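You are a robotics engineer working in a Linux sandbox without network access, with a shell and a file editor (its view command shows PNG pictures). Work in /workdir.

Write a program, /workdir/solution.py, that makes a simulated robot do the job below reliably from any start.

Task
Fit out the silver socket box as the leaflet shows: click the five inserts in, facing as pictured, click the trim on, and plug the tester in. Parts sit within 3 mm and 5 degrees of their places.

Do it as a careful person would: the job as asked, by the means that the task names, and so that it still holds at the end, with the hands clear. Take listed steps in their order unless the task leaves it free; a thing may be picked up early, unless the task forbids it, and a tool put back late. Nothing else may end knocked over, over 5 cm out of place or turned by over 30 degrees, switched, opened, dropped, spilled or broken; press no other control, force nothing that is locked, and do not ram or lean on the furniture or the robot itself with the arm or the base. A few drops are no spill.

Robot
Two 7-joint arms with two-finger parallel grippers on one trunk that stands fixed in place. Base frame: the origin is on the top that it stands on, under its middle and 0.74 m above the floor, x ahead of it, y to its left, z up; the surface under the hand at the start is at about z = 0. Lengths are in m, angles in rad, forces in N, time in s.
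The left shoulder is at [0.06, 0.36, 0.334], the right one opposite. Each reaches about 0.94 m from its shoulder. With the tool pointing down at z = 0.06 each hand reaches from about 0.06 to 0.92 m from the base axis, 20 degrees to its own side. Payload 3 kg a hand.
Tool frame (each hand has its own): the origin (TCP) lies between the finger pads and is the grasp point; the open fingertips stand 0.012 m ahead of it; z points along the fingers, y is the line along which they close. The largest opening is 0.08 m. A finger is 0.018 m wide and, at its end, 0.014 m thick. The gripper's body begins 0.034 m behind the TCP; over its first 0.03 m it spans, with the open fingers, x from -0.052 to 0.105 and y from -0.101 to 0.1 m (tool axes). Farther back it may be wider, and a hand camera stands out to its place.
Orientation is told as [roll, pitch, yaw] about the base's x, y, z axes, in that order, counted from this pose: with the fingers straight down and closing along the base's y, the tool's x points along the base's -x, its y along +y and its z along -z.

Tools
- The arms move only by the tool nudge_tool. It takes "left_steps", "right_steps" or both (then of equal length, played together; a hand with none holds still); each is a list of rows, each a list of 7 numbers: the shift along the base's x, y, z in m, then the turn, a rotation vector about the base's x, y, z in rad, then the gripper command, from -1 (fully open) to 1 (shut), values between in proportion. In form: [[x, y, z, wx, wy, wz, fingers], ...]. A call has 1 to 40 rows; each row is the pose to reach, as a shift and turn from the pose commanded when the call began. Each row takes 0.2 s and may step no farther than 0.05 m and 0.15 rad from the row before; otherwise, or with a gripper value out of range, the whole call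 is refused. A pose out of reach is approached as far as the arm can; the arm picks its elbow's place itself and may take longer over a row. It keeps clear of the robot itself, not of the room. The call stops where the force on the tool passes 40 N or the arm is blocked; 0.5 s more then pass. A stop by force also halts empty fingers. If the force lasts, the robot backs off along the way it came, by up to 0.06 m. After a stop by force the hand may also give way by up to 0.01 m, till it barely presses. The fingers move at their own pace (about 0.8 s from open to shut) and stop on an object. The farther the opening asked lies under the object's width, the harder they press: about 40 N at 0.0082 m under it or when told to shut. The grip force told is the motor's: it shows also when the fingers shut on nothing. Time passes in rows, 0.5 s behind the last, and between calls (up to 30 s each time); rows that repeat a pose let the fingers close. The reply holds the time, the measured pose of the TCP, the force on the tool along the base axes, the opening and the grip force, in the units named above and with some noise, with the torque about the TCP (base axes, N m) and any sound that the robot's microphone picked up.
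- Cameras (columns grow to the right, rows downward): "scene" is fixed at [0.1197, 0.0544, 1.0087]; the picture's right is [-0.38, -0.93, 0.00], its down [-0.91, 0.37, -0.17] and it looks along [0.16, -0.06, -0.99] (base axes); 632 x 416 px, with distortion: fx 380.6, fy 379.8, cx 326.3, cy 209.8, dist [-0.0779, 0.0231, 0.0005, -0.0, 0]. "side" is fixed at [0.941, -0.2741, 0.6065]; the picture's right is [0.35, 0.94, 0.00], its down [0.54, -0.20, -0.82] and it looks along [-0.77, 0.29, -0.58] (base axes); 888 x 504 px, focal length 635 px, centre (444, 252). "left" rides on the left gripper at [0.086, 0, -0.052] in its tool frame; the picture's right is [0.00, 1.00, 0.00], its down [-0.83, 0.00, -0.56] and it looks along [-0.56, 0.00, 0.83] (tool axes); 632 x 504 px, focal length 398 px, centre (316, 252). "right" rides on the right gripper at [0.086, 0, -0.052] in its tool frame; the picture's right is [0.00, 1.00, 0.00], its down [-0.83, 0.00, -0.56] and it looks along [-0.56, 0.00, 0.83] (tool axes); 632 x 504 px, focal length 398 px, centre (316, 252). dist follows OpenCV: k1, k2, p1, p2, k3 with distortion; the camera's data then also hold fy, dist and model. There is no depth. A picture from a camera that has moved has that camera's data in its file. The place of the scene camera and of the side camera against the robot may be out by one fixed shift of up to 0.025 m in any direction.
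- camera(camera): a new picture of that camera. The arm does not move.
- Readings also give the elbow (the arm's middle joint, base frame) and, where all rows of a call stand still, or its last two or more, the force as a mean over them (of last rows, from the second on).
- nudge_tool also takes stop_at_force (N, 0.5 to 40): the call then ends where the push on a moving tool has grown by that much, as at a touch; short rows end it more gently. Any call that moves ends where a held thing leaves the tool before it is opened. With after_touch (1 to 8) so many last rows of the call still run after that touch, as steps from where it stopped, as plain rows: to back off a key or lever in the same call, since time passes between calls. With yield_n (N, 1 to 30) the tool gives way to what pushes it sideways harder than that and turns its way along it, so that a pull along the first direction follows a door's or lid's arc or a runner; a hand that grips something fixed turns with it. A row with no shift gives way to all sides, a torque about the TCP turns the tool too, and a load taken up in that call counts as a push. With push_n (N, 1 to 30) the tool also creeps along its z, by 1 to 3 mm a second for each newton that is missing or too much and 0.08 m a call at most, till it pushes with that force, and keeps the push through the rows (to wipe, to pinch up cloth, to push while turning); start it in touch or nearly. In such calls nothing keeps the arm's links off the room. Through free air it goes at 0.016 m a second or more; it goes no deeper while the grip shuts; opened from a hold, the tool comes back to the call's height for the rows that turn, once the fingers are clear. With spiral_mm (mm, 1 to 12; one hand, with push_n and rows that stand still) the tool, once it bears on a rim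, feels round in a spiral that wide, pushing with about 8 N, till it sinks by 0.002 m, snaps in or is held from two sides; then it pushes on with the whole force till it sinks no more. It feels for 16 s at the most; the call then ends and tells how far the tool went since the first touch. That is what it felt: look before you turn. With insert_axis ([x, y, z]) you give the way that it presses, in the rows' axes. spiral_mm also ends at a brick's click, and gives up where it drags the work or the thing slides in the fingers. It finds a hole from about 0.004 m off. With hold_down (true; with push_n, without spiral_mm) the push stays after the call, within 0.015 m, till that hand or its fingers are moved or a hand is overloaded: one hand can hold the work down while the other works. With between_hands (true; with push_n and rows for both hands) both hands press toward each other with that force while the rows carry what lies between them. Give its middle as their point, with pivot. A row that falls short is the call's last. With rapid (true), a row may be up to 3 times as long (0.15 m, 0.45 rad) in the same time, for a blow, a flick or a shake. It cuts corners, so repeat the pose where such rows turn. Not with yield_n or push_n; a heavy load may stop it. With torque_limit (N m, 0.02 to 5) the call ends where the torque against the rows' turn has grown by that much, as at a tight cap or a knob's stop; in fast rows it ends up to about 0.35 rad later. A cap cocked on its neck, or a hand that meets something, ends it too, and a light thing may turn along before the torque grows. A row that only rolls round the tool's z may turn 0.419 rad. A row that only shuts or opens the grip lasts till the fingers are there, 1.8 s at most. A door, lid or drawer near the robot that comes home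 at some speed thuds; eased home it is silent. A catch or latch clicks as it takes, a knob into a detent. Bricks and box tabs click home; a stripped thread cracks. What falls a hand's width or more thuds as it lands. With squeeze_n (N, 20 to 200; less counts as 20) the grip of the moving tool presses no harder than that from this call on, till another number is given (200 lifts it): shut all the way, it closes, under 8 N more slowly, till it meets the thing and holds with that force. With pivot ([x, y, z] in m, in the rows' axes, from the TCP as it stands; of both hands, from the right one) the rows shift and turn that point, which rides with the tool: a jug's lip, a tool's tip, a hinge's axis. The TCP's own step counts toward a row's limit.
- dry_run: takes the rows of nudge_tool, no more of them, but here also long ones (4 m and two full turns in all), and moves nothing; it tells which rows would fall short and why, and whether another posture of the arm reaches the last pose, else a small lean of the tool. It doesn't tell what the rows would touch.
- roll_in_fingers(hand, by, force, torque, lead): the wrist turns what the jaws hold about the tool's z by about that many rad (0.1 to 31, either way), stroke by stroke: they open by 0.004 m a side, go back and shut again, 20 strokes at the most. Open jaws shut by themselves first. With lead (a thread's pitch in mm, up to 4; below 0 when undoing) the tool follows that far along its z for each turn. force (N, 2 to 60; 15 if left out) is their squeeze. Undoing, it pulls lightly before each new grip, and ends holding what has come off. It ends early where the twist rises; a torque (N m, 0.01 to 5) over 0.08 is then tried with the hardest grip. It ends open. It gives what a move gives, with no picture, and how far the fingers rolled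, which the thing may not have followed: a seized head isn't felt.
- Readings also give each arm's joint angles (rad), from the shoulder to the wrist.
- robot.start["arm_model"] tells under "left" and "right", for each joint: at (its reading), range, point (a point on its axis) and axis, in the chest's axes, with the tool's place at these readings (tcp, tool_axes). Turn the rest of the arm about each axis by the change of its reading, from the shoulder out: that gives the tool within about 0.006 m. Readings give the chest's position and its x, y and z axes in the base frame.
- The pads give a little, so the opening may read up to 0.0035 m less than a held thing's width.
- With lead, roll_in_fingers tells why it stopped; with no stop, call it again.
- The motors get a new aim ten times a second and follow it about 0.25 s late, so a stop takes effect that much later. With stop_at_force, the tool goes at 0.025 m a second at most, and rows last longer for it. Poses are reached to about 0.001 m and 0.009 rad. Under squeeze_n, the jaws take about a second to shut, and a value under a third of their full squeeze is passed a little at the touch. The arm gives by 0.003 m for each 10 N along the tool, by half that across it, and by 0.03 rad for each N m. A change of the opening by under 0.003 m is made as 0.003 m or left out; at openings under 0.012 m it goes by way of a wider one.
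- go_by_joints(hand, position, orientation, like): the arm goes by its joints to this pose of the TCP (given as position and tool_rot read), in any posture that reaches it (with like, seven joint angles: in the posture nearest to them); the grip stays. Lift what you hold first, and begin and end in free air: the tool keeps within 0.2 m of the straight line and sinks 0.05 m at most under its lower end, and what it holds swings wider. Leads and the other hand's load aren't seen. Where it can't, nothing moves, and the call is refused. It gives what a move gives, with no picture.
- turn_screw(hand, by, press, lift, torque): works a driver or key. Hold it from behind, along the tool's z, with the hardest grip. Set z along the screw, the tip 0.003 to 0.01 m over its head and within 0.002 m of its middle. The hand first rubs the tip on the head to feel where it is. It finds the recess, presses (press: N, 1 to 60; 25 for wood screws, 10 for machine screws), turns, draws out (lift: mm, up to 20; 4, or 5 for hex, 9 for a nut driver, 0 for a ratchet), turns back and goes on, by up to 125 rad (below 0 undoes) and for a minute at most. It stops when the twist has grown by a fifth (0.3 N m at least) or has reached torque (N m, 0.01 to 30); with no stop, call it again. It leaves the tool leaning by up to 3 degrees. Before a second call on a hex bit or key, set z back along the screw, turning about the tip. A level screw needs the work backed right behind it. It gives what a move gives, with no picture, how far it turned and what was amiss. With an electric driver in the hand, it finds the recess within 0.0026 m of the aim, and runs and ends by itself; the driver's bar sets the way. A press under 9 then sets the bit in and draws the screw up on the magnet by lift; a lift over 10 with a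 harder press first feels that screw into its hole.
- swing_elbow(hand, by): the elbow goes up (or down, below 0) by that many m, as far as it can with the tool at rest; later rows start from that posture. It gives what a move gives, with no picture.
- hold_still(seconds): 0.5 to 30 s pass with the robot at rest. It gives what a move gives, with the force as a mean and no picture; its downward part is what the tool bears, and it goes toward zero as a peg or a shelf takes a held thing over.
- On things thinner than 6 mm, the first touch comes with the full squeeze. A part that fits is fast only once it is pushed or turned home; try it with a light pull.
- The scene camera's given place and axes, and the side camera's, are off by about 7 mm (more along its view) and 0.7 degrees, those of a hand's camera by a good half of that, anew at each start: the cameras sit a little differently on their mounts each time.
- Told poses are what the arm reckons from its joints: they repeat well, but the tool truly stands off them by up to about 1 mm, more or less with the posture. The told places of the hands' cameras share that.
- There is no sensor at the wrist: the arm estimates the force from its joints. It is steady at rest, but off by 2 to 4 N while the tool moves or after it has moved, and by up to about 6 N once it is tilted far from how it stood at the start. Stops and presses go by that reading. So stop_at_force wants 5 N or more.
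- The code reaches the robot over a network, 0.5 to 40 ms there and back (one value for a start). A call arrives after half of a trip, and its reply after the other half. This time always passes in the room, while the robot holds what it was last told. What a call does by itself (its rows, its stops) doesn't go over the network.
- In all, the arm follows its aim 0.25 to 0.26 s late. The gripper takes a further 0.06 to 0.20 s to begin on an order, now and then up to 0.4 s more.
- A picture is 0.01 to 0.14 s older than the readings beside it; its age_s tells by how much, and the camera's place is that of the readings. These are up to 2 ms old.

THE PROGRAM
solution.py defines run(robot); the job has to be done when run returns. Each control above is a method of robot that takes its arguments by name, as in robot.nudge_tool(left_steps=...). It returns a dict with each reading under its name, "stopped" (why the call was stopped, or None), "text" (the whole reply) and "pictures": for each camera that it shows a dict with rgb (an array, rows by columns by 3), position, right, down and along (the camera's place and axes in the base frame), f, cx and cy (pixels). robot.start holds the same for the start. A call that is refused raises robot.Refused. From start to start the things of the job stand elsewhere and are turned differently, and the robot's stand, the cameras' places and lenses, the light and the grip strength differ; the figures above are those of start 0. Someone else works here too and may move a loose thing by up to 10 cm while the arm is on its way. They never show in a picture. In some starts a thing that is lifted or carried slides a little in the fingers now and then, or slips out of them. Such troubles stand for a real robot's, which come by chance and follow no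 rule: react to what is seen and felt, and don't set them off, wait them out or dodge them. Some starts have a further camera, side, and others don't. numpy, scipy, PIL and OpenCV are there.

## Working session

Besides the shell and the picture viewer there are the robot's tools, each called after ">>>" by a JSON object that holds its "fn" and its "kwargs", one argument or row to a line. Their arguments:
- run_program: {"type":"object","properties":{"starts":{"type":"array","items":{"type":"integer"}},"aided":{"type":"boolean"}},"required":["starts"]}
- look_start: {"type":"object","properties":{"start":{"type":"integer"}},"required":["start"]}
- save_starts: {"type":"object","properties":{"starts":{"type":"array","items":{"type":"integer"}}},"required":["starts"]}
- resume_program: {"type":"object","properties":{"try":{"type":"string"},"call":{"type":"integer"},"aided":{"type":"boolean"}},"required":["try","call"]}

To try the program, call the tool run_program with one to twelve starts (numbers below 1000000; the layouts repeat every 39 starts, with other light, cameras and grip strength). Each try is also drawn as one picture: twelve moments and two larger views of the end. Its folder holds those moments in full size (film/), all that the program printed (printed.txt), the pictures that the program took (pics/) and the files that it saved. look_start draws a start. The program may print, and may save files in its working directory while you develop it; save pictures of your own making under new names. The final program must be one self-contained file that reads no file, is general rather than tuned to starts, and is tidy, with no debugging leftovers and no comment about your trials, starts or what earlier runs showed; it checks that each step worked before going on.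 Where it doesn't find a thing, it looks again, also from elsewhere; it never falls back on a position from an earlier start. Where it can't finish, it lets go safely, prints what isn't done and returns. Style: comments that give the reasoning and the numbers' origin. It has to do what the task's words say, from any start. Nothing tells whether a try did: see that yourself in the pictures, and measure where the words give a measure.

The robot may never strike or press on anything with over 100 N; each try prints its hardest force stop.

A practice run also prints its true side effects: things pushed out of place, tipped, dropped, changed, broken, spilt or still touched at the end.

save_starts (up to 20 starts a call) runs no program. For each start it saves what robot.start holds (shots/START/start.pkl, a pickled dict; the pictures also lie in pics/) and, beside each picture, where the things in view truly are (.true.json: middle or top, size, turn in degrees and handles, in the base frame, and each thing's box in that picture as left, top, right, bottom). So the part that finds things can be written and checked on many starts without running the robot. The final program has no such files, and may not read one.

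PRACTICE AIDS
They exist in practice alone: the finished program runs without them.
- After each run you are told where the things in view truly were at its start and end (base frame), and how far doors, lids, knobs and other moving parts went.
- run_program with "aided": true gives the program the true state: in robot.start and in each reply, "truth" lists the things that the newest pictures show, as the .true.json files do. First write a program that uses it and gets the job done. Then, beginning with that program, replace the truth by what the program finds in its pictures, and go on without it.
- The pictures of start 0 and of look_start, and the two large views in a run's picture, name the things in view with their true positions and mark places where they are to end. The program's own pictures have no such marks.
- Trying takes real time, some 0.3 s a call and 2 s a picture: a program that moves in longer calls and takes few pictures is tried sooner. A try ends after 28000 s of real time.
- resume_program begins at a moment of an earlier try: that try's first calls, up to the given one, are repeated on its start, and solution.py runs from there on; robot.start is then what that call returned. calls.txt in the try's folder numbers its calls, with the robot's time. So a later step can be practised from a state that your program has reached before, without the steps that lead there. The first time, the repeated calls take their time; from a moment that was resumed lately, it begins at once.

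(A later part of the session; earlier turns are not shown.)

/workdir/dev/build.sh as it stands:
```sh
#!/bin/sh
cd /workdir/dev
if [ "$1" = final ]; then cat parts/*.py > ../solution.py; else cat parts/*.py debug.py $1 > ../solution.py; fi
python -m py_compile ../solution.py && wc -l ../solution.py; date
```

```bash
cd /workdir; cat dev/parts/e_plan.py
```

```text
# ---------------------------------------------------------------------------------- planning

Grip = namedtuple("Grip", "hold width opening cost")    # hold: the tool's pose in the part's axes
Goal = namedtuple("Goal", "pose slack cost")            # slack: how far above it one may let go
Plan = namedtuple("Plan", "hand grip goal posture")     # posture: the arm's, standing off the part
Stance = namedtuple("Stance", "cost hand index posture there")  # postures: standing off, and there
AMPLE = 0.01            # the room that a plan must leave, so that small surprises do not upset it
SCANT = 0.002           # the room that is enough once the hand is there
PACES = np.array([1, 1, 1, 0.25, 0.25, 0.25])           # a radian takes as long as 0.25 m
STAND_OFF = 0.075       # the camera's axis crosses the fingers' this far ahead of the TCP
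CARRY_FLOOR = 0.068     # carried things pass 18 mm over the fitted box, and no higher than that
ROUTE_STEPS = 30
SHY = 0.03              # the robot refuses to bring its links closer together than this
PARK = np.array([0, -0.8, 0, 2.5, 0, 1.44, 0])          # folded, the hand high over its own side
# Postures to start solving from: elbow up, leaning and lying to either side, wrist either way.
SEEDS = np.array([[*arm, roll] for roll in (-2, 0.5) for arm in (
    (0.7, 0, 0, 2.4, 0, 0.8), (0.2, 0.2, 0.6, 2.4, 0, 0.8), (0.2, -0.5, 0.9, 2.7, 0.8, 0.7),
    (-0.2, -1.3, 1.6, 2.7, 1.5, 1.3), (1.4, -0.5, -0.9, 2.7, -0.8, 0.7),
    (1.8, -1.3, -1.6, 2.7, -1.5, 1.3), (0.6, 0.7, 1.0, 2.0, -0.7, 1.0))])


class Bench:
    """Where things are, and the room that they take."""

    def __init__(self, shoulders):
        self.poses, self.leaflet, self.rest = {}, None, None
        base = np.eye(4)
        # The robot's own trunk: the camera pole with its round foot and plate, and the arms' feet.
        self.trunk = [(pose_at(axes=turn(a * DEG * Z)), (-0.043, -0.018, 0), (0.043, 0.018, 0.09))
                      for a in (0, 45, 90, 135)]
        self.trunk += [(base, (-0.075, -0.029, 0.085), (0.075, 0.029, 0.122)),
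                       (base, (-0.017, -0.017, 0), (0.017, 0.017, 1))]
        for shoulder in shoulders:
            foot = pose_at(shoulder * [1, 1, 0])
            self.trunk += [(foot, (-0.155, -0.1, 0), (0.03, 0.1, 0.025)),
                           (foot, (-0.13, -0.065, 0), (0.07, 0.065, 0.14)),
                           (foot, (-0.055, -0.055, 0), (0.055, 0.055, 0.2))]
        # The robot lets no hand within 0.1 m of an arm's first axis; margins add the last 3 mm.
        self.shunned = [(base, (x, y, 0), (x, y, 0.15), 0.097) for x, y, _ in shoulders]

    def place_box(self, poses):
        """Enter the box at the mean of the poses, flat on the bench."""
        mean = np.mean(poses, axis=0)
        heading = np.arctan2(mean[1, 0], mean[0, 0])
        self.poses["box"] = SHAPES["box"].resting(mean[:3, 3], turn(heading * Z))

    def things(self, *without):
        """Cuboids for all that stands on the bench."""
        cuboids = list(self.trunk)
        for name, pose in self.poses.items():
            if name not in without:
                cuboids += SHAPES[name].placed(pose)
        if self.leaflet is not None:
            cuboids += [(self.leaflet @ pose_at(axes=LEAN), (-0.21, 0, -0.03), (0.21, 0.3, 0)),
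                        (self.leaflet, (-0.15, 0.1, 0), (0.15, 0.195, 0.18))]
        if self.rest is not None:
            cuboids += [(self.rest, (x - 0.003, -0.036, 0), (x + 0.003, 0.036, 0.012))
                        for x in (-0.078, 0.078)]
            cuboids += [(self.rest, (-0.078, -0.008, 0), (0.078, 0.008, 0.005))]
        return cuboids

    def solids(self, *without):
        """The things, the bench top, and the bench's back board and the wall at its left end."""
        # Until the box is found, they are taken to leave the folded arms just enough room.
        x, y = self.poses["box"][:2, 3] if "box" in self.poses else (0.25, -0.13)
        room = [((-2, -2, -1), (2, 2, 0)), ((x + 0.5, -2, 0), (2, 2, 0.3)),
                ((-2, y + 0.68, 0), (2, 2, 2))]
        return Solids(self.things(*without) + self.shunned + [(np.eye(4), *ends) for ends in room])

    def seat(self, name):
        """Where the leaflet wants a part."""
        if name == "trim":
            place = (0, 0, 4)
        elif name == "tester":
            place = (BAYS[INSERTS.index("white insert")], 0, 8 + 18.5)
        else:
            place = (BAYS[INSERTS.index(name)], 0, -11)
        return self.poses["box"] @ pose_at(np.multiply(place, MM))

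    def sockets(self, name):
        """The poses that a part has if it has dropped into a seat, its own or another."""
        if name in INSERTS:
            return [self.seat(other) for other in INSERTS[INSERTS.index(name):]]
        return [self.seat(name)] if name in DEPTH else []

    def free_places(self, name, count=4):
        """Roomy spots of the bench near the part and in easy reach."""
        places = grid(np.arange(0.15, 0.5, 0.02), np.arange(-0.44, 0.45, 0.02), [0.01])
        room = Solids(self.things(name)).distance(places)
        from_shoulder = np.hypot(places[:, 0] - 0.06, np.abs(places[:, 1]) - 0.36)
        merit = (np.minimum(room, 0.12) + np.minimum(from_shoulder - 0.32, 0)
                 - 0.1 * np.linalg.norm(places - self.poses[name][:3, 3], axis=1))
        chosen = []
        for k in np.argsort(-merit):
            if room[k] > 0.055 and all(np.linalg.norm(places[k] - p) > 0.12 for p in chosen):
                chosen.append(places[k])
        return chosen[:count]


def pinches(name):
    """Each pinch: closing axis, width, cost, and places for the pads' middle, the best first."""
    if name == "trim":
        # The fingertips end 2 mm above the frame's underside, as it is flush with the box's
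        # sides. Where there is no room across the frame, its middle bars serve.
        return [(Y, 58, 0, grid((0, 26, -26, 52, -52), [0], [7])), (X, 57.6, 2, grid([0], [0], [7]))]
    if name == "tester":
        return [(X, 40, 0, grid([0], (0, 8, -8), (2, 9, -7))),
                (Y, 36, 0, grid((0, 9, -9), [0], (2, 9, -7))),
                (Z, 35, 2, grid((0, 9, -9), (13, 16, -13, -16), [0]))]
    along = (0, 11, -11)
    return [(Y, 45, 0, grid(along, [0], (17, 22))), (X, 45, 0.3, grid([0], along, (17, 22))),
            (Y, 40.7, 1, grid(along, [0], (-4, -12))), (X, 40.7, 1, grid([0], along, (-4, -12))),
            (Z, 38, 3, grid(along, along, [0]))]


def grips(name, pose):
    """Ways to take a part that lies in this pose."""
    up = pose[2, :3]
    leans = (0, 15, -15) if name == "trim" else (0, *range(15, 70, 10), *range(-15, -70, -10))
    for (axis, width, cost, middles), sign, lean in itertools.product(pinches(name), (1, -1), leans):
        if abs(up @ axis) < 0.72:
            along = turn(lean * DEG * axis) @ unit(axis * (up @ axis) - up)
            axes = np.c_[np.cross(sign * axis, along), sign * axis, along]
            for middle in middles * MM:
                # The pads' middle is 3 mm ahead of the TCP.
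                yield Grip(backed(pose_at(middle, axes), 3 * MM), width * MM, None,
                           cost + min(150 * np.linalg.norm(middle - middles[0] * MM), 2)
                           + 20 * np.linalg.norm(middle[:2]))


def pushing_grips(name):
    """Upright grips for pushing a part home: the fingertips then end 2 mm over the box."""
    height, width = {"trim": (10, 58), "tester": (10, 36)}.get(name, (25, 45))
    return [Grip(pose_at(height * MM * Z, turn(yaw * Z) @ DOWN), width * MM, (width + 8) * MM, 0)
            for yaw in (0, np.pi)]


def lean_of(tool):
    return np.arccos(np.clip(-tool[..., 2, 2], -1, 1))


def raised(name, tool, hold):
    """The tool moved up or down until the part in it is at carrying height."""
    lowest = transform(tool @ inverse(hold), SHAPES[name].corners())[:, 2].min()
    return shifted(tool, (CARRY_FLOOR - lowest) * Z)


def lifts(name, tool, hold):
    """Tool paths to carrying height: straight up or, after the first 10 mm, slanting any way."""
    rise = max(raised(name, tool, hold)[2, 3] - tool[2, 3] - 0.01, 0.005) * Z
    free = shifted(tool, 0.01 * Z)
    slants = [0 * X, *(length * turn(k * np.pi / 4 * Z) @ X for length in (0.03, 0.08) for k in range(8))]
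    return np.array([[tool, free, *line(free, np.r_[rise + slant, 0, 0, 0], 5)] for slant in slants])


def routes(start, end, count=ROUTE_STEPS):
    """Tool paths with their costs: turning either way round, on the way or in the open middle."""
    change = end[:3, :3] @ start[:3, :3].T
    heading = np.arctan2(change[1, 0] - change[0, 1], change[0, 0] + change[1, 1])
    tip = turn_vector(turn(-heading * Z) @ change)
    a, b = start[:3, 3], end[:3, 3]
    hub = np.array([0.29, np.clip(b[1], -0.05, 0.05), max(a[2], b[2]) + 0.03 * np.linalg.norm(tip)])
    for yaw in (heading, heading - np.copysign(2 * np.pi, heading)):
        for extra, stops in enumerate(([[*a, 0], [*b, 1]], [[*a, 0], [*hub, 0.5], [*b, 1]],
                                       [[*a, 0], [*hub, 0], [*hub, 1], [*b, 1]])):
            stops = np.array(stops)
            legs = np.diff(stops, axis=0) * PACES[:4] * [1, 1, 1, np.hypot(yaw, np.linalg.norm(tip))]
            way = np.r_[0, np.cumsum(np.linalg.norm(legs, axis=1) + 1e-9)]
            at = np.array([np.interp(np.linspace(0, way[-1], count + 1)[1:], way, column)
                           for column in stops.T]).T
            path = np.tile(np.eye(4), (count, 1, 1))
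            path[:, :3, :3] = turn(at[:, 3:] * yaw * Z) @ turn(at[:, 3:] * tip) @ start[:3, :3]
            path[:, :3, 3] = at[:, :3]
            yield way[-1] + 0.05 * extra, path


class Planner:
    """Chooses grips, postures and paths for one arm at a time; the other one is parked."""

    def __init__(self, arms, bench):
        self.arms, self.bench = arms, bench
        self.refused = {hand: [] for hand in HANDS}     # postures that could not be reached
        self.chance = np.random.default_rng(0)

    def spare(self, hand, q, solids):
        """For each posture, the arm's room to the solids, itself, its twin and its joint stops."""
        def body(arm, postures):
            centres = [arm.centres(postures), transform(arm.pose(postures), PALM[::2, :3])]
            return np.concatenate(centres, 1), np.r_[arm.spheres[:, 3], PALM[::2, 3]]

        def apart(a, a_radii, b, b_radii):
            between = np.linalg.norm(a[:, :, None] - b[:, None], axis=-1)
            return (between - a_radii[:, None] - b_radii).min((1, 2)) - SHY

        arm, flat = self.arms[hand], q.reshape(-1, 7)
        centres, radii = body(arm, flat)
        link = np.r_[arm.link, np.full(len(radii) - len(arm.link), 6)]
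        links, outer, inner = (link > 0) & (link < 6), link >= 4, link == 0
        room = np.min([(solids.distance(centres[:, links]) - radii[links]).min(1),
                       apart(centres[:, outer], radii[outer], centres[:, inner], radii[inner]),
                       apart(centres[:, ~inner], radii[~inner],
                             *body(self.arms[HANDS[hand == "left"]], PARK[None])),
                       0.15 * arm.room(flat)], axis=0)
        return room.reshape(q.shape[:-1])

    def strain(self, hand, q):
        """A cost for postures (... x k x 7) that come near a joint stop or lay the elbow low."""
        arm = self.arms[hand]
        return (ramp(arm.room(q).min(-1), 0.25, 0) * 1.5
                + ramp(np.abs(q[..., 1]).max(-1), 0.8, 1.7) * 0.7)

    def stances(self, hand, tools, now, back=0.0):
        """The ways for an arm to reach the tool poses from that far back along the fingers."""
        if not len(tools):
            return []
        arm, seeds = self.arms[hand], np.vstack([now, SEEDS])
        index = np.repeat(np.arange(len(tools)), len(seeds))
        q, good = arm.solve(np.tile(seeds, (len(tools), 1)), np.array(tools)[index])
        for k in np.flatnonzero(good):
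            same = (index[:k] == index[k]) & good[:k]
            good[k] = not (np.abs(q[:k][same] - q[k]).max(1) < 0.3).any()
        q, index = q[good], index[good]
        if not len(q):
            return []
        ways = np.array([[backed(tools[k], d) for d in np.linspace(0, back, 4)] for k in index])
        q, good = arm.follow(q, ways, True)
        for posture in self.refused[hand]:
            good &= np.abs(q[:, -1] - posture).max(1) > 0.2
        room = self.spare(hand, q, self.bench.solids()).min(1)
        cost = (self.strain(hand, q) + ramp(room, 0.025, AMPLE)
                + 0.2 * np.linalg.norm(q[:, -1] - now, axis=1))
        return [Stance(cost[k], hand, index[k], q[k, -1], q[k, 0])
                for k in np.flatnonzero(good & (room > AMPLE))]

    def joint_path(self, hand, start, end, gap):
        """Postures to pass through with an empty hand, or None.

        Two trees of straight legs grow from the ends toward random postures until they meet."""
        arm, solids, spheres = self.arms[hand], self.bench.solids(), hand_balls(gap)

        def room(q):
            # The hand stays over the bench, where things have been seen, and under the pole's top.
            tool = arm.pose(q)
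            return np.min([self.spare(hand, q, solids), clearance(solids, tool, spheres),
                           tool[:, 0, 3] + 0.06, 0.68 - tool[:, 2, 3]], axis=0)

        def farthest(a, b):
            q = np.linspace(a, b, int(np.abs(b - a).max() / 0.04) + 2)
            # 25 mm are wanted, but an end that has less can only be left by degrees.
            wanted = (at_ends - 2 * MM + 0.02 * np.abs(q[:, None] - ends).max(2)).min(1)
            return q[np.cumprod(room(q[1:]) >= np.minimum(wanted[1:], 0.025)).sum()]

        def grow(tree, target):
            branch = min(tree, key=lambda path: np.linalg.norm(path[-1] - target))
            reached = farthest(branch[-1], target)
            arrived = np.allclose(reached, target)
            tree.append([*branch, reached if arrived else 0.8 * reached + 0.2 * branch[-1]])
            return arrived

        def above(q):
            tool = arm.pose(q)
            shift = 0.3 * (np.array([0.3, 0.1 * SIDE[hand], 0.5]) - tool[:3, 3])
            return arm.solve(q[None], shifted(tool, shift)[None])[0][0]

        ends = np.array([start, end])
        at_ends, trees = room(ends), ([[start]], [[end]])
        if grow(trees[0], end):
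            return [end]
        for k in range(300):
            middle = self.chance.dirichlet((1, 1, 1)) @ np.array([start, end, PARK])
            target = above(ends[k]) if k < 2 else middle + self.chance.normal(0, 0.2 + k / 300, 7)
            grow(trees[k % 2], np.clip(target, arm.low, arm.high))
            if grow(trees[1 - k % 2], trees[k % 2][-1][-1]):
                break
        else:
            return None
        rest, path = trees[0][-1][1:] + trees[1][-1][::-1], [start]
        while rest:
            skip = next(k for k in reversed(range(len(rest)))
                        if not k or np.allclose(farthest(path[-1], rest[k]), rest[k]))
            path, rest = [*path, rest[skip]], rest[skip + 1:]
        return path[1:]

    def passing(self, name, grip, path):
        """Along a tool path, the room of the hand and that of the part in it."""
        shape = SHAPES[name]
        part = transform(inverse(grip.hold), np.vstack([shape.corners(), shape.edges["point"][::3]]))
        return np.array([clearance(self.bench.solids(name), path, hand_balls(grip.width)),
                         clearance(Solids(self.bench.things(name)), path, balls(part, 0))])

    def lift(self, hand, name, grip, take, now, margin):
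        """The plainest clear path up for a part just taken, and the posture at its end."""
        paths = lifts(name, take, grip.hold)
        if self.passing(name, grip, take)[1] < -3 * MM:
            paths = paths[:1]       # it sits inside something
        q, good = self.arms[hand].follow(now, paths[:, 2::2], margin > SCANT)
        spare = self.spare(hand, q, self.bench.solids(name)).min(1)
        cost = np.linalg.norm(paths[:, -1, :2, 3] - take[:2, 3], axis=1) - 4 * np.minimum(spare, 0.02)
        for k in np.argsort(cost):
            if good[k] and spare[k] > margin:
                room = self.passing(name, grip, paths[k])
                if (room > np.minimum(room[:, :1] - MM, margin)).all():
                    return paths[k], q[k, -1]
        return None, None

    def carry(self, hand, name, grip, take, now, ends, margin):
        """The cheapest way to take a part to one of the ends: cost, goal and tool path, or None."""
        up, now = self.lift(hand, name, grip, take, now, margin)
        if up is None:
            return None
        options, solids = [], self.bench.solids(name)
        for cost, goal, release in ends:
            over = raised(name, release, grip.hold)
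            down = [*line(over, offset(over, release), 2), backed(release, 0.03), backed(release, 0.06)]
            options += [(cost + length, goal, np.array([*route, *down]))
                        for length, route in routes(up[-1], over)]
        costs, goals, paths = zip(*options)
        q, good = self.arms[hand].follow(now, np.array(paths), margin > SCANT)
        costs = costs + self.strain(hand, q)
        for k in sorted(np.flatnonzero(good), key=costs.item):
            if self.spare(hand, q[k], solids).min() > margin:
                room = self.passing(name, grip, paths[k][:ROUTE_STEPS]).min(0)
                if room.min() > max(min(margin + 4 * MM, room[0] - MM, room[-1] - MM), margin / 2):
                    return costs[k], goals[k], np.array([*up, *paths[k][:ROUTE_STEPS]])
        return None

    def takeable(self, name, pose, candidates, margin):
        """Those of the grips that have room, each with the opening that leaves most of it."""
        around = self.bench.solids(name).near(pose[:3, 3], 0.25)
        beside = Solids(self.bench.things(name)).near(pose[:3, 3], 0.15)
        itself = Solids(SHAPES[name].placed(pose))
        for grip in candidates:
            tool = pose @ grip.hold
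            way = np.array([backed(tool, d) for d in (0, 0.01, 0.02, 0.035, 0.05, STAND_OFF)])
            if (lean_of(tool) > 70 * DEG
                    or clearance(itself, way[:3], hand_balls(grip.width + 3 * MM)).min() < 0
                    or clearance(around, way, PALM).min() < margin / 2
                    or clearance(around, tool, finger_balls(grip.width)) < margin / 10):
                continue
            room, opening = max(
                (min(clearance(beside, way, finger_balls(grip.width + 2 * play)).min(), play),
                 grip.width + 2 * play) for play in MM * np.array([2, 3, 5, 8]))
            if room > margin / 6:
                cost = grip.cost + 3 * ramp(room, 5 * MM, MM) + 2 * lean_of(tool) ** 2
                yield grip._replace(opening=opening, cost=cost + lean_of(tool))

    def ends(self, name, grip, goals, margin):
        """For each goal at which the hand can open: a cost, the goal, and the lowest tool pose."""
        goals = [goal for goal in goals if lean_of(goal.pose @ grip.hold) < 70 * DEG]
        if not goals:
            return []
        solids, rises = self.bench.solids(name), np.unique(np.linspace(0, goals[0].slack, 10))
        tools = np.array([[shifted(goal.pose @ grip.hold, rise * Z) for rise in rises] for goal in goals])
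        fingers = np.vstack([finger_balls(grip.width), finger_balls(grip.width + 8 * MM)])
        free = ((clearance(solids, tools, fingers) > margin / 12)
                & (clearance(solids, tools, PALM) > margin / 2))
        return [(goal.cost + 3 * lean_of(row[0]) ** 2 + 20 * rises[ok.argmax()], goal, row[ok.argmax()])
                for goal, row, ok in zip(goals, tools, free) if ok.any()]

    def transfer(self, name, pose, goals, now, barred=()):
        """A good way to bring a part from its pose to one of the goals in one grip, or None."""
        candidates = sorted(self.takeable(name, pose, grips(name, pose), AMPLE), key=lambda g: g.cost)
        pairs = ((grip, self.ends(name, grip, goals, AMPLE)) for grip in candidates)
        pairs, tried = (pair for pair in pairs if pair[1]), []
        while batch := list(itertools.islice(pairs, 12)):
            takes, found = [pose @ grip.hold for grip, _ in batch], []
            # Of each grip's ends only the nearest few are played through.
            ends = [sorted(((end[0] + np.linalg.norm(offset(take, end[2]) * PACES), end) for end in some),
                           key=lambda pair: pair[0])[:8] for take, (_, some) in zip(takes, batch)]
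            stances = [stance for hand in HANDS for stance in self.stances(hand, takes, now[hand], STAND_OFF)
                       if not any(hand == other and near(takes[stance.index], tool, 0.015, 8 * DEG)
                                  for other, tool in barred)]
            stances.sort(key=lambda s: s.cost + batch[s.index][0].cost + ends[s.index][0][0])
            for cost, hand, k, posture, there in stances:
                if sum(hand == h and np.abs(there - q).max() < 0.15 for h, q in tried) >= 2 - bool(found):
                    continue
                tried.append((hand, there))
                grip = batch[k][0]
                way = self.carry(hand, name, grip, takes[k], there, [end for _, end in ends[k]], AMPLE)
                if way:
                    found.append((cost + grip.cost + way[0], Plan(hand, grip, way[1], posture)))
                if len(found) == 4:
                    break
            if found:
                return min(found, key=lambda pair: pair[0])[1]
        return None

    def seats(self, name):
        """A part may be let go once its seat guides it; the rest of the way it is pressed."""
        slack = {"trim": 3 * MM, "tester": 6 * MM}.get(name, 18 * MM)
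        return [Goal(self.bench.seat(name) @ pose_at(axes=turn(k * np.pi * Z)), slack, 0)
                for k in range(1 + SHAPES[name].twofold)]

    def on_bench(self, name, ups):
        shape, things = SHAPES[name], Solids(self.bench.things(name))
        poses = [(shape.resting(place, axes), 0.3 * rank)
                 for rank, place in enumerate(self.bench.free_places(name))
                 for axes in turns_with(ups, 45)]
        return [Goal(pose, 0, cost) for pose, cost in poses
                if things.distance(transform(pose, shape.edges["point"])).min() > 0.015]

    def onward(self, name, pose):
        """Sets of goals that bring a part on: its seat, or else a more nearly upright rest."""
        yield self.seats(name)
        if pose[2, 2] < -0.7:
            yield self.on_bench(name, (Y, -Y) if name == "tester" else (X, -X, Y, -Y))
        elif pose[2, 2] < 0.9 and name != "tester":
            yield self.on_bench(name, [Z])
        elif pose[2, 2] < 0.9 and "stand" in self.bench.poses:
            yield [Goal(self.bench.poses["stand"] @ pose_at(0.03 * Z, turn(k * np.pi * Z)), 0, 0)
                   for k in range(2)]

    def next_move(self, name, now, barred):
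        """The next transfer of a part: onward, or first to where it can be taken better."""
        def advance(pose, bars):
            plans = (self.transfer(name, pose, goals, now, bars) for goals in self.onward(name, pose))
            return next((plan for plan in plans if plan), None)

        pose = self.bench.poses[name]
        plan = advance(pose, barred)
        if plan:
            return plan
        ups = (X, -X, Y, -Y, -Z) if name == "tester" else (X, -X, Y, -Y, -Z, Z)
        goals = self.on_bench(name, [max(ups, key=lambda up: up @ pose[2, :3])])
        for _ in range(12):
            plan = self.transfer(name, pose, goals, now, barred)
            if plan is None or advance(plan.goal.pose, ()):
                break
            goals = [goal for goal in goals if goal is not plan.goal]
        return plan
```

```bash
cd /workdir; cat dev/parts/g_job.py
```

```text
# --------------------------------------------------------------------------------------- job

PARTS = (*INSERTS, "trim", "tester")    # in the leaflet's order
SURE = 0.55             # agreement from which on a fit is believed; clutter stays under 0.45
CLEAR = 0.75            # from close by, a right pose scores more than this, a nearly right one less


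class Scout:
    """Moves the empty hands about and keeps the bench's map true to what they see."""

    def __init__(self, robot):
        self.body = Body(robot)
        chest = pose_at(robot.start["chest position"], np.array(robot.start["chest axes"]).T)
        self.arms = {hand: Arm(robot.start["arm_model"][hand], chest) for hand in HANDS}
        self.bench = Bench([arm.shoulder for arm in self.arms.values()])
        self.planner = Planner(self.arms, self.bench)
        self.fitted = []
        self.lost = {}          # things that are not where they were, and their last poses

    def fold(self):
        """Leave the start: straight up to 0.15 m over the leaflet's top, then to the sides."""
        for hand in HANDS:
            tool = self.body.tool(hand)
            self.body.move(hand, [shifted(tool, max(0.42 - tool[2, 3], 0) * Z)])
        for hand in HANDS * 2:
            if not self.parked(hand):
                self.body.go(hand, self.arms[hand].pose(PARK), PARK)

    def parked(self, hand):
        return np.abs(self.body.joints(hand) - PARK).max() < 0.15

    def park(self, hand):
        if not self.parked(hand):
            self._follow(hand, PARK)

    def travel(self, hand, posture):
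        self.park(HANDS[hand == "left"])
        self._follow(hand, posture)

    def _follow(self, hand, posture):
        body, arm = self.body, self.arms[hand]
        # Short legs leave the robot no choice of another way; where it refuses, shorter ones follow.
        for leg in (1.2, 0.6, 0.3):
            path = self.planner.joint_path(hand, body.joints(hand), posture, body.gap(hand))
            if path is None:
                body.withdraw(hand, 0.02)
                continue
            stops = [q for a, b in zip([body.joints(hand), *path], path)
                     for q in np.linspace(a, b, int(np.abs(b - a)[:6].max() / leg) + 2)[1:]]
            if all(body.go(hand, arm.pose(q), q) for q in stops):
                return
            if body.reading["stopped"]:
                break
        self.planner.refused[hand].append(posture)
        raise Trouble(f"the {hand} arm found no way")

    def stand_at(self, tools, hands=HANDS, back=0.0):
        """Bring an open hand to, or that far short of, one of the tool poses; early ones first."""
        solids = self.bench.solids()
        tools = [tool for tool in tools if clearance(solids, tool, PALM) > 4 * MM
                 and clearance(solids, backed(tool, back), hand_balls(OPEN)) > AMPLE]
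        stances = [stance for hand in hands
                   for stance in self.planner.stances(hand, tools, self.body.joints(hand), back)]
        if not stances:
            raise Trouble("no arm can stand there")
        stance = min(stances, key=lambda s: s.cost + 0.5 * self.parked(s.hand) + 0.02 * s.index)
        self.travel(stance.hand, stance.posture)
        self.body.set_gap(stance.hand, OPEN)
        return stance.hand

    def look_at(self, target, distance, yaws, slant, hands=HANDS):
        tools = [looking(target, distance, yaw * DEG, slant * DEG) for yaw in yaws]
        return self.body.picture(self.stand_at(tools, hands))

    def tour(self, places, distance):
        """Pictures of each place from two sides, as far as the arms get there."""
        tall = Solids(self.bench.trunk)
        for place in places:
            tools = [looking(place, distance, yaw * DEG, slant * DEG)
                     for slant in (20, 5, 35) for yaw in range(0, 360, 45)]
            tools = [t for t in tools if not tall.hide(place[None], transform(t, CAMERA_AT[None])[0])]
            for _ in range(2):
                try:
                    view = self.body.picture(self.stand_at(tools))
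                except Trouble:
                    continue
                tools = [tool for tool in tools if tool[:3, 1] @ view.tool[:3, 1] < 0.3]
                yield view

    def wider_tour(self):
        """From 0.42 m a picture takes in half a metre or more; the bench is 1.2 m by 0.9 m."""
        middle = self.bench.poses["box"][1, 3] if "box" in self.bench.poses else 0
        return self.tour(grid((0.14, 0.42), middle + np.array([0, 0.33, -0.33]), [0.04]), 0.42)

    def survey(self):
        """Find everything from above, and true the hand cameras on the empty box."""
        bench, views = self.bench, []
        for hand, side in SIDE.items():
            for target, distance, slant in (((0.28, 0.22 * side, 0), 0.5, 0),
                                            ((0.5, 0.1 * side, 0), 0.55, 22)):
                views.append(self.look_at(np.array(target), distance, [0], slant, [hand]))
        bench.leaflet = find_leaflet(views[1::2]).pose
        turns = [turn(yaw * DEG * Z) @ FACING for yaw in range(-30, 31, 2)]
        for batch in itertools.chain([views], ([view] for view in self.wider_tour())):
            box = find_long(batch, SHAPES["box"], turns, bench.things())
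            if box.score > SURE:
                break
        else:
            raise Trouble("the socket box is nowhere to be seen")
        bench.place_box([box.pose])
        bench.place_box([self.true_camera(hand) for hand in reversed(HANDS)])
        for name in ("trim", "stand", "tester", *sorted(INSERTS, key=lambda n: "black" in n)):
            fit = best_of(find(name, view, bench.things(), False) for view in views)
            if fit.score > SURE:
                bench.poses[name] = fit.pose
            else:
                self.lost[name] = None if fit.score < 0.35 else fit.pose
        self.seek_lost()
        if "trim" in bench.poses:
            bench.rest = shifted(bench.poses["trim"], -bench.poses["trim"][2, 3] * Z)

    def true_camera(self, hand):
        """Calibrate on up to four views, at least 50 degrees apart. Gives the box as they show it."""
        views, box = [], self.bench.poses["box"]
        for x in 0.04 * np.array([1, -1, -1, 1]):
            tools = [looking(box[:3, 3] + x * box[:3, 0], distance, yaw * DEG, 30 * DEG)
                     for distance in (0.19, 0.26) for yaw in range(0, 360, 20)]
            tools = [t for t in tools if all(t[:3, 1] @ view.tool[:3, 1] < 0.64 for view in views)]
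            try:
                views.append(self.body.picture(self.stand_at(tools, [hand])))
            except Trouble:
                continue
        fit = calibrate(views, box) if len(views) > 1 else NOTHING
        if fit.score < SURE:
            raise Trouble(f"the {hand} camera could not be trued on the box")
        return fit.pose

    def lose(self, name):
        self.lost[name] = self.bench.poses.pop(name, None)

    def seek_lost(self):
        """Look for each lost thing about where it was, then all over the bench."""
        for name, last in list(self.lost.items()):
            nearby = () if last is None else self.tour([np.r_[last[:2, 3], 0.04]], 0.3)
            pose = self.seek(name, nearby)
            pose = self.seek(name, self.wider_tour()) if pose is None else pose
            del self.lost[name]
            if pose is not None:
                self.bench.poses[name] = pose

    def seek(self, name, tour):
        """The pose in which a tour shows a thing, or None. Odd finds get a closer look."""
        shape, others, sockets = SHAPES[name], self.bench.things(name), self.bench.sockets(name)
        views, fits = [], []
        for view in tour:
            views.append(view)
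            fit = best_of([find(name, view, others, False), find_seated(view, shape, sockets, others)])
            if fit.score > 0.7:
                return fit.pose
            fits.append(fit)
        fits += [find(name, view, others, True) for view in views]
        fits = sorted((fit for fit in fits if fit.score > 0.35), key=lambda fit: -fit.score)
        for fit in distinct(fits, 4):
            close = list(self.tour([fit.pose[:3, 3]], 0.3 if name == "trim" else 0.19))
            fit = confirm(close, shape, fit.pose, others)
            if fit.score > 0.5:
                return fit.pose
        return None

    def glance(self, hand, target):
        """Check the loose things that the hand sees well against the map."""
        view, bench = self.body.picture(hand), self.bench
        for name, pose in list(bench.poses.items()):
            shape, others = SHAPES[name], bench.things(name)
            if (name in ("box", *self.fitted) or np.linalg.norm(pose[:3, 3] - view.eye) > 0.32
                    or colour_agreement([view], shape, pose, others)[1] < 0.5):
                continue
            fit = refit(view, shape, pose, others)
            if fit.score < SURE:
                fit = best_of([fit, find(name, view, others, False)])
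            if fit.score < CLEAR and name == target and name != "trim":
                floor = max(transform(pose, shape.corners())[:, 2].min(), 0)
                other = find_tumbled(view, shape, pose[:3, 3], others, floor)
                fit = refit(view, shape, other.pose, others) if other.score > fit.score + 0.05 else fit
            if fit.score > SURE:
                bench.poses[name] = fit.pose
            elif fit.score < (0.45 if name == target else 0.35):
                self.lose(name)


class Fitter(Scout):
    """Takes the parts to their seats and presses them home."""

    def fit(self, name):
        """Bring one part home, starting afresh from what is seen whenever a step fails."""
        barred, clicks, misses = [], self.body.clicks, 0
        for _ in range(24):
            try:
                self.seek_lost()
                if name not in self.bench.poses:
                    misses += 1
                    if misses > 2:
                        break
                    self.lose(name)
                elif self.entered(name):
                    self.press(name, clicks)
                    self.fitted.append(name)
                    return
                else:
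                    self.transfer(name, self.approach(name, barred))
                    barred.clear()
            except Trouble as trouble:
                print(f"{name}: {trouble}")
        raise Trouble(f"the {name} could not be " + ("found" if misses > 2 else "fitted"))

    def entered(self, name, height=None):
        """Whether the part stands in its seat the right way round, at most that much proud."""
        pose = self.bench.poses[name]
        for goal in self.planner.seats(name):
            step = offset(goal.pose, pose)
            if (np.hypot(*step[:2]) < 3 * MM and np.linalg.norm(step[3:]) < 5 * DEG
                    and step[2] < (height or DEPTH[name] - 1.5 * MM)):
                return True
        return False

    def approach(self, name, barred):
        """Plan a move, stand off the part and make sure that the plan still holds.

        The grip is barred, so that another one is tried should this move fail."""
        bench, pose = self.bench, self.bench.poses[name]
        plan = self.planner.next_move(name, {h: self.body.joints(h) for h in HANDS}, barred)
        if plan is None:
            barred.clear()
            self.lose(name)
            raise Trouble("no way to take it")
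        barred.append((plan.hand, pose @ plan.grip.hold))
        self.travel(plan.hand, plan.posture)
        self.body.set_gap(plan.hand, OPEN)
        self.glance(plan.hand, name)
        if self.lost or not near(pose, bench.poses[name], 6 * MM, 6 * DEG):
            raise Trouble("things do not lie as they did")
        grip = next(self.planner.takeable(name, bench.poses[name], [plan.grip], SCANT), None)
        if grip is None:
            raise Trouble("the fingers have less room than it seemed")
        return plan._replace(grip=grip)

    def transfer(self, name, plan):
        """One move of a part in one grip. If it fails on the way, the part goes back."""
        body, poses = self.body, self.bench.poses
        hand, grip, trail = plan.hand, plan.grip, []
        try:
            self.straddle(hand, poses[name] @ grip.hold, grip)
            grip = self.between_pads(name, hand, grip)[0]
            if not near(grip.hold, plan.grip.hold, 5 * MM, 4 * DEG):
                raise Trouble("it does not lie as it did")
            way = self.planner.carry(hand, name, grip, body.tool(hand), body.joints(hand),
                                     [self.end(name, grip, plan.goal)], SCANT)
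            if way is None:
                raise Trouble("no way to carry it")
            self.close(hand, grip)
            self.haul(hand, grip, way[2], trail)
            grip = (self.insert if plan.goal.slack else self.put_down)(name, hand, grip, plan.goal)
            proud = offset(plan.goal.pose @ grip.hold, body.tool(hand))[2]
            poses[name] = shifted(plan.goal.pose, proud * Z * bool(plan.goal.slack))
        except Trouble:
            if self.holds(hand, grip):
                body.move(hand, trail[:0:-1], 0.02)
            if self.holds(hand, grip):
                body.move(hand, trail[:1], 0.003, stop_at_force=8)
            if trail:
                poses[name] = body.tool(hand) @ inverse(grip.hold)
            self.lose(name)
            raise
        finally:
            self.let_go(hand, grip)

    def holds(self, hand, grip):
        """The pads give by up to 3.5 mm."""
        return self.body.asked_gap[hand] == 0 and -4 * MM < self.body.gap(hand) - grip.width < 2 * MM

    def straddle(self, hand, take, grip):
        body = self.body
        body.set_gap(hand, grip.opening)
        if not (body.move(hand, [backed(take, 0.035)], 0.005, stop_at_force=10)
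                and body.move(hand, [take], 0.003, stop_at_force=8)):
            raise Trouble("the fingers did not get round it")

    def close(self, hand, grip):
        self.body.set_gap(hand, 0)
        if not self.holds(hand, grip):
            raise Trouble("the fingers did not close on it")

    def check_held(self, hand, grip):
        if not self.holds(hand, grip):
            raise Trouble("it left the fingers")

    def between_pads(self, name, hand, grip):
        """The grip as a new picture shows it, since parts slide in the fingers; and the picture."""
        view = self.body.picture(hand)
        fit = find_held(view, HELD[name], grip.hold, self.holds(hand, grip))
        if fit.score < 0.35:
            raise Trouble("it cannot be made out between the fingers")
        return grip._replace(hold=inverse(fit.pose) @ view.tool), view

    def haul(self, hand, grip, path, trail):
        """Carry along the path, and add to the trail as much of it as was gone."""
        for _ in range(3):
            rest = path[len(trail):]
            arrived = self.body.move(hand, rest, 0.02)
            misses = [np.linalg.norm(offset(self.body.tool(hand), pose) * PACES) for pose in rest]
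            trail += list(rest[:len(rest) if arrived else np.argmin(misses)])
            self.check_held(hand, grip)
            if arrived:
                return
            if self.body.reading["stopped"]:
                break
        raise Trouble("the arm did not get there")

    def end(self, name, grip, goal):
        ends = self.planner.ends(name, grip, [goal], SCANT)
        if not ends:
            raise Trouble("held like this it cannot be let go")
        return ends[0]

    def box_in(self, view, guess, name, pose):
        """The box as it shows in the same picture as a part in that pose, so that errors cancel."""
        around = self.bench.things(name, "box", *INSERTS[:len(self.fitted)])
        around += SHAPES[name].placed(pose, MM)
        return refine([view], fitted_box(len(self.fitted)), guess, around, FIXED, doubt=3.5 * MM).pose

    def put_down(self, name, hand, grip, goal):
        """Lower the held part until it stands. Gives the grip as last seen."""
        body, grip = self.body, self.between_pads(name, hand, grip)[0]
        release = self.end(name, grip, goal)[2]
        if body.move(hand, [shifted(release, 0.03 * Z)], 0.005, stop_at_force=8):
            body.move(hand, [release], 0.002, stop_at_force=6)
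        self.check_held(hand, grip)
        if not near(body.tool(hand), release, 0.01, 3 * DEG):
            raise Trouble("it could not be set down")
        return grip

    def insert(self, name, hand, grip, goal):
        """Lower the held part into its seat until it can be let go. Gives the grip as last seen."""
        body, box = self.body, self.bench.poses["box"]
        seat = inverse(box) @ goal.pose
        for _ in range(3):
            for _ in range(2):
                grip, view = self.between_pads(name, hand, grip)
                box = self.box_in(view, box, name, view.tool @ inverse(grip.hold))
                release = self.end(name, grip, goal)[2][2, 3]
                mouth = shifted(box @ seat @ grip.hold, DEPTH[name] * Z)
                poised = shifted(mouth, 3 * MM * Z)
                if not near(body.tool(hand), poised, 1.5 * MM, DEG):
                    body.move(hand, [poised], 4 * MM, stop_at_force=8)
                self.check_held(hand, grip)
            body.settle(hand, poised, transform(inverse(grip.hold), LEADING[name]))
            if self.ease_in(hand, grip, release, mouth[2, 3] - max(DEPTH[name] / 4, 3.5 * MM)):
                return grip
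            body.move(hand, [shifted(body.tool(hand), 0.015 * Z)], 0.005)
            self.check_held(hand, grip)
        raise Trouble("it does not enter its seat")

    def ease_in(self, hand, grip, release, guided):
        """Lower the tool toward the release height; whether it got down to the guided height."""
        body = self.body
        aim = body.tool(hand)[:3, 3]
        for tries in range(3):
            if tries:
                # Seats have only 0.5 mm of play, but their bevels push the hand the right way.
                shift = (body.tool(hand)[:3, 3] - aim) * [1, 1, 0]
                body.wiggle(hand, shift)
                aim = aim + shift
            self.check_held(hand, grip)
            body.lower(hand, release, 10)
            self.check_held(hand, grip)
            if body.tool(hand)[2, 3] < guided:
                return True
        return False

    def let_go(self, hand, grip):
        body = self.body
        if body.asked_gap[hand] == 0:
            body.set_gap(hand, min(max(body.gap(hand), grip.width) + 8 * MM, OPEN))
        body.withdraw(hand, 0.06)

    def press(self, name, clicks):
        """Push a part home that has entered its seat, and see that it is.

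        It is pushed in the grip: under flat fingertips the arm would hit the stop hard when the
        clips let it in."""
        body, bench, seat = self.body, self.bench, self.bench.seat(name)
        choices = pushing_grips(name)
        above = 0.06 + max(bench.poses[name][2, 3] - seat[2, 3], 0)
        hand = self.stand_at([seat @ grip.hold for grip in choices], back=above)
        grip = min(choices, key=lambda g: np.linalg.norm(offset(body.tool(hand), seat @ g.hold)))
        home = self.check_seated(name, body.picture(hand), DEPTH[name] - 1.5 * MM) @ grip.hold
        # Before it clicks, a part rests at least 1 mm proud.
        take = shifted(home, max(bench.poses[name][2, 3] - seat[2, 3], MM) * Z)
        try:
            self.straddle(hand, take, grip)
            self.close(hand, grip)
            # Push fits take up to 25 N, and the reading may be 4 N off.
            for force in (31, 36):
                self.push(hand, home, force)
                if body.clicks > clicks:
                    break
            else:
                self.try_pull(hand)
                self.push(hand, home, force)
        except Trouble:
            self.lose(name)
            raise
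        finally:
            self.let_go(hand, grip)
        # The trim shows whole only along its length.
        distance, yaws = (0.24, (90, -90, 60, -60, 30, -30)) if name == "trim" else (0.17, range(0, 360, 45))
        self.check_seated(name, self.look_at(seat[:3, 3], distance, yaws, 30), 2 * MM)
        bench.poses[name] = seat

    def push(self, hand, home, force):
        """Bear down slowly up to the force; arm and pads give by up to 5 mm for each 10 N."""
        body = self.body
        way, limit = body.tool(hand)[2, 3] - home[2, 3] + force * 0.5 * MM, body.force(hand)[2] + force
        for rows in np.array_split(np.full(int(way / (0.5 * MM)), -0.5 * MM), int(way / 0.02) + 1):
            growth = float(np.clip(limit - body.force(hand)[2], 5, force))
            if not body.rows(hand, np.outer(rows.cumsum(), UP), stop_at_force=growth):
                return
        raise Trouble("nothing bore up against the push")

    def try_pull(self, hand):
        """Take the weight off the part, then pull by 2 mm: a fast part holds with up to 7 N."""
        body = self.body
        for _ in range(3):
            body.rows(hand, [body.force(hand)[2] * 0.25 * MM * UP])
        height = body.tool(hand)[2, 3]
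        body.rows(hand, np.outer((0.7, 1.4, 2), MM * UP))
        if body.tool(hand)[2, 3] > height + MM:
            raise Trouble("it has not clicked in")

    def check_seated(self, name, view, height):
        """See that a part is in its seat, at most that much proud. Gives the seat as seen."""
        bench, box = self.bench, self.bench.poses["box"]
        drift = self.box_in(view, box, name, bench.poses[name]) @ inverse(box)
        view.place(inverse(drift) @ view.told)
        fit = find_seated(view, SHAPES[name], (bench.seat(name), bench.poses[name]), bench.things(name))
        bench.poses[name] = fit.pose
        if fit.score < 0.4 or not self.entered(name, height):
            self.lose(name)
            raise Trouble("it does not sit in its place")
        return drift @ bench.seat(name)


def run(robot):
    fitter = Fitter(robot)
    try:
        fitter.fold()
        fitter.survey()
        for name in PARTS:
            fitter.fit(name)
    except Trouble as trouble:
        print(f"Stopped: {trouble}.")
    for hand in HANDS:
        try:
            fitter.park(hand)
        except Trouble as trouble:
            print(f"Not parked: {trouble}.")
    missing = [name for name in PARTS if name not in fitter.fitted]
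    print("Not fitted: " + ", ".join(missing) if missing else "All parts are fitted.")
```

```bash
cd /workdir/dev; ./build.sh; cat why.py; cat t2.py; cat all2.sh; cat debug.py; cat t10.py
```

```text
2055 ../solution.py
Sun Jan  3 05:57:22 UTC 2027
from t2 import *
np.set_printoptions(precision=2)
def why(arms,b,P,n):
    pose=b.poses[n];print('---',n,pp(pose))
    G=list(grips(n,pose));ok=list(P.takeable(n,pose,G,AMPLE));print(len(G),'grips',len(ok),'takeable',len(list(P.takeable(n,pose,G,SCANT))))
    solids=b.solids(n)
    for g in sorted(ok,key=lambda g:g.cost)[::len(ok)//14+1]:
        t=pose@g.hold;w=f'lean {lean_of(t)/DEG:.0f} back {-t[:2,2]} cam {t[:2,0]} {(g.hold[:3,3]*1000).round()}'
        for h in HANDS:
            q,good=arms[h].solve(SEEDS,np.array([t]*len(SEEDS)));q=q[good]
            if len(q):
                r=P.spare(h,q,solids);S=P.stances(h,[t],PARK,STAND_OFF)
                w+=f' | {h[0]} spare {r.max()*1000:.0f} stances {len(S)} lifts {sum(P.lift(h,n,g,t,s.there,AMPLE)[0] is not None for s in S)}'
        print(w)
if __name__=='__main__':
  for a in sys.argv[1:]:
    s,k=a.split(':');arms,b,P=world(int(s))
    for n in PARTS:
        if n.startswith(k): why(arms,b,P,n);break
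        b.poses[n]=b.seat(n)
from lib import *
import time
BOX={0:(.3,-.025),1:(.3,.075),2:(.25,.025),3:(.3,-.025),4:(.3,.125),5:(.25,.175),6:(.3,-.025),7:(.3,.075),8:(.3,-.025),9:(.3,.025),10:(.3,-.125),11:(.3,-.025),12:(.3,.075),13:(.25,.125),14:(.3,-.025),15:(.3,-.025),16:(.25,.025),17:(.3,-.025),18:(.3,.075),19:(.3,.075),20:(.3,-.025),21:(.25,.025),22:(.3,.125),23:(.25,.025),24:(.3,-.025),25:(.3,.175),26:(.3,.075),27:(.3,-.125)}
def world(s):
    S=start(s);T=truth(s)
    arms={h:Arm(S['arm_model'][h],pose_at(S['chest position'])) for h in HANDS}
    b=Bench([a.shoulder for a in arms.values()])
    b.poses={n:tpose(T,n) for n in TN if tpose(T,n) is not None}
    b.poses['box']=pose_at([*BOX[s],BOX_TOP],FACING)
    b.poses.setdefault('stand',pose_at([BOX[s][0]-.055,BOX[s][1]-.22,.0125],FACING))
    t=T['socket box leaflet'];R=turn(t['yaw']*DEG*Z);b.leaflet=pose_at(np.r_[t['centre'][:2],0]-R[:,1]*.0965,R)
    b.rest=shifted(b.poses['trim'],-.016*Z)
    return arms,b,Planner(arms,b)
if __name__=='__main__':
  for s in map(int,sys.argv[1:]):
    arms,b,P=world(s);now={h:PARK for h in HANDS};o=[];t00=time.time()
    for n in [*INSERTS,'trim','tester']:
        w=n[:4]+':'
        for k in range(3):
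            p=P.next_move(n,now,[])
            if not p: w+='NONE';break
            jp=P.joint_path(p.hand,now[p.hand],p.posture,.08)
            w+='%s%.0f/%.0f%s%s '%(p.hand[0],lean_of(b.poses[n]@p.grip.hold)/DEG,lean_of(p.goal.pose@p.grip.hold)/DEG,'' if p.grip.opening-p.grip.width>.009 else 'tight','NOPATH' if jp is None else '+'*(len(jp)-1))
            b.poses[n]=p.goal.pose
            if p.goal.slack: break
        b.poses[n]=b.seat(n);o.append(w)
    print(s,*o,'%.0fs'%(time.time()-t00),flush=True)
#!/bin/sh
cd /workdir/dev; export OMP_NUM_THREADS=1 OPENBLAS_NUM_THREADS=1
python ${1:-t2.py} $(seq 0 2 ${2:-27}) > o1.txt 2>&1 &
python ${1:-t2.py} $(seq 1 2 ${2:-27}) > o2.txt 2>&1; wait; cat o1.txt o2.txt | sort -n


# ---- DEBUG ONLY
import time as _time, traceback as _tb, pickle as _pk
np.set_printoptions(precision=1,suppress=True,linewidth=220)
_LOG=open('log.txt','w');_S={'n':0,'truth':{}}
def _log(*a): print(*a,file=_LOG,flush=True)
def _p(T): return None if T is None else np.r_[T[:3,3]*1000,Rotation.from_matrix(T[:3,:3]).as_euler('xyz')/DEG]
def _o(a,b): return offset(a,b)*np.repeat([1000,1/DEG],3)
class _Spy:
    def __init__(s,r):
        s.r=r;s.start=dict(r.start);s.Refused=r.Refused
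        if not all(h in s.start['pictures'] for h in HANDS):
            s.start.update(r.hold_still(seconds=.5));s.start['pictures']={h:r.camera(camera=h)['pictures'][h] for h in HANDS}
    def __getattr__(s,k):
        def f(**kw):
            try: r=getattr(s.r,k)(**kw)
            except s.r.Refused as e: _log('   REFUSED',k,e,kw.get('like'),_S['f'].body.joints(kw.get('hand','left')).tolist());raise
            _S['n']+=1
            h=kw.get('hand') or kw.get('camera') or ('left' if 'left_steps' in kw else 'right')
            if k in('camera','dry_run'): _log('  #%d'%_S['n'],k,h)
            else: _log('  #%d t%.0f'%(_S['n'],r['t']),k[:5],h[0],np.array(r[h+'_position'])*1000,np.array(r[h+'_tool_rot'])/DEG,'F',np.array(r[h+'_wrist_force']),'gap %.1f'%(r[h+'_finger_gap']*1000),r['stopped'] or '',('HEARD '+r['heard']) if 'heard' in r else '', ('dq %.2f'%np.abs(np.array(kw['like'])-r[h+'_joint angles']).max()) if 'like' in kw else '')
            for t in r.get('truth',[]):
                old=_S['truth'].get(t['name']);new=(*t['centre'],t['yaw'],t['tilt'])
                if old!=new: _log('       true',t['name'],new)
                _S['truth'][t['name']]=new
            return r
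        return f
def _wrap(owner,name,show):
    old=getattr(owner,name) if owner else globals()[name]
    def f(*a,**k):
        t=_time.process_time();r=old(*a,**k);_log(name,show(r,*a),'(%.1fs)'%(_time.process_time()-t));return r
    setattr(owner,name,f) if owner else globals().__setitem__(name,f)
_nm=lambda sh:[k for k,v in [*SHAPES.items(),*HELD.items()] if v is sh][0]
_wrap(None,'find',lambda r,n,v,o,th,*a:f'{n} {th} {r.score:.2f} {_p(r.pose)}')
_wrap(None,'refit',lambda r,v,sh,p,o:f'{_nm(sh)} {r.score:.2f} {_p(r.pose)} d{_o(p,r.pose)}')
_wrap(None,'find_seated',lambda r,v,sh,p,o:f'{_nm(sh)} {r.score:.2f} {_p(r.pose)} d{_o(p[0],r.pose) if len(p) else 0}')
_wrap(None,'find_held',lambda r,v,sh,h,m:f'{_nm(sh)} {r.score:.2f} d{_o(inverse(h),inverse(v.tool)@r.pose)}')
_wrap(None,'confirm',lambda r,v,sh,p,o:f'{_nm(sh)} {len(v)} {r.score:.2f} {_p(r.pose)}')
_wrap(None,'find_leaflet',lambda r,v:f'{r.score:.2f} {_p(r.pose)}')
_wrap(None,'calibrate',lambda r,v,b:f'{len(v)} {r.score:.2f} {_p(r.pose)} mount {_p(v[0].camera.mount)}')
_wrap(Planner,'next_move',lambda r,s,n,*a:f'{n} '+('NONE' if r is None else f'{r.hand} take {_p(s.bench.poses[getattr(r,"name",n)]@r.grip.hold)} goal {_p(r.goal.pose)} slack {r.goal.slack} open {r.grip.opening:.3f}'))
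_wrap(Fitter,'box_in',lambda r,s,v,g,n,*a:f'{_o(s.bench.seat(n),r@inverse(s.bench.poses["box"])@s.bench.seat(n))}')
_pic=Body.picture
def _picture(s,h):
    v=_pic(s,h);_S.setdefault('views',[]).append((_S['n'],h,v.tool,s.gap(h),v.camera.mount,v.camera.grey,dict(_S['f'].bench.poses),_S['f'].bench.leaflet,_S['f'].bench.rest,list(_S['f'].fitted),{k:s.joints(k) for k in HANDS}));return v
Body.picture=_picture
_init=Fitter.__init__
def _i(s,r): _init(s,r);_S['f']=s
Fitter.__init__=_i
_ti=Trouble.__init__
def _t(s,*a): _ti(s,*a);_log('TROUBLE',*a)
Trouble.__init__=_t
_fit=Fitter.fit
def _f(s,n): _log('=====',n);return _fit(s,n)
Fitter.fit=_f
_run=run
def run(robot):
    try: _run(_Spy(robot))
    except Exception: _log(_tb.format_exc());raise
    finally: _pk.dump(_S.get('views'),open('views.pkl','wb'))
from t2 import *
from plot import plan_im
def case(seed,mode):
    rng=np.random.default_rng(seed);s=int(rng.integers(28));arms,b,P=world(s)
    n=[*INSERTS,'tester','tester'][rng.integers(7)] if mode!='trim' else 'trim'
    for m in PARTS[:PARTS.index(n)]: b.poses[m]=b.seat(m)
    th=Solids(b.things(n));sh=SHAPES[n]
    while 1:
        p=np.array([rng.uniform(.03,.52),BOX[s][1]+rng.uniform(-.4,.38)])
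        up=sh.ups[0] if mode!='tumble' else sh.ups[rng.integers(1,len(sh.ups))]
        T=sh.resting(p,turn(rng.uniform(0,7)*Z)@turns_with([up],400)[0])
        if th.distance(transform(T,np.vstack([sh.corners(),sh.edges['point']]))).min()>0 and np.hypot(*p)>.09 and np.hypot(p[0]-.06,abs(p[1])-.36)>.13: break
    b.poses[n]=T;return s,n,arms,b,P
if __name__=='__main__':
  import os
  mode=os.environ.get('MODE','')
  for seed in map(int,sys.argv[1:]):
    s,n,arms,b,P=case(seed,mode);now={h:PARK for h in HANDS};t0=time.time();w=f'{seed} L{s} {n} {pp(b.poses[n])} '
    for k in range(5):
        p=P.next_move(n,now,[])
        if not p: w+='NONE';break
        jp=P.joint_path(p.hand,now[p.hand],p.posture,.08)
        m=getattr(p,'name',n)
        w+='%s%s%s%.0f/%.0f%s%s '%('' if m==n else m[:4]+':','' if p.grip.width else 'SHOVE',p.hand[0],lean_of(b.poses[m]@p.grip.hold)/DEG,lean_of(p.goal.pose@p.grip.hold)/DEG,'' if p.grip.opening-p.grip.width>.009 or not p.grip.width else 'tight','NOPATH' if jp is None else '+'*(len(jp)-1))
        b.poses[m]=p.goal.pose
        if p.goal.slack: break
    else: w+='LOOP'
    print(w,'%.0fs'%(time.time()-t0),flush=True)
```

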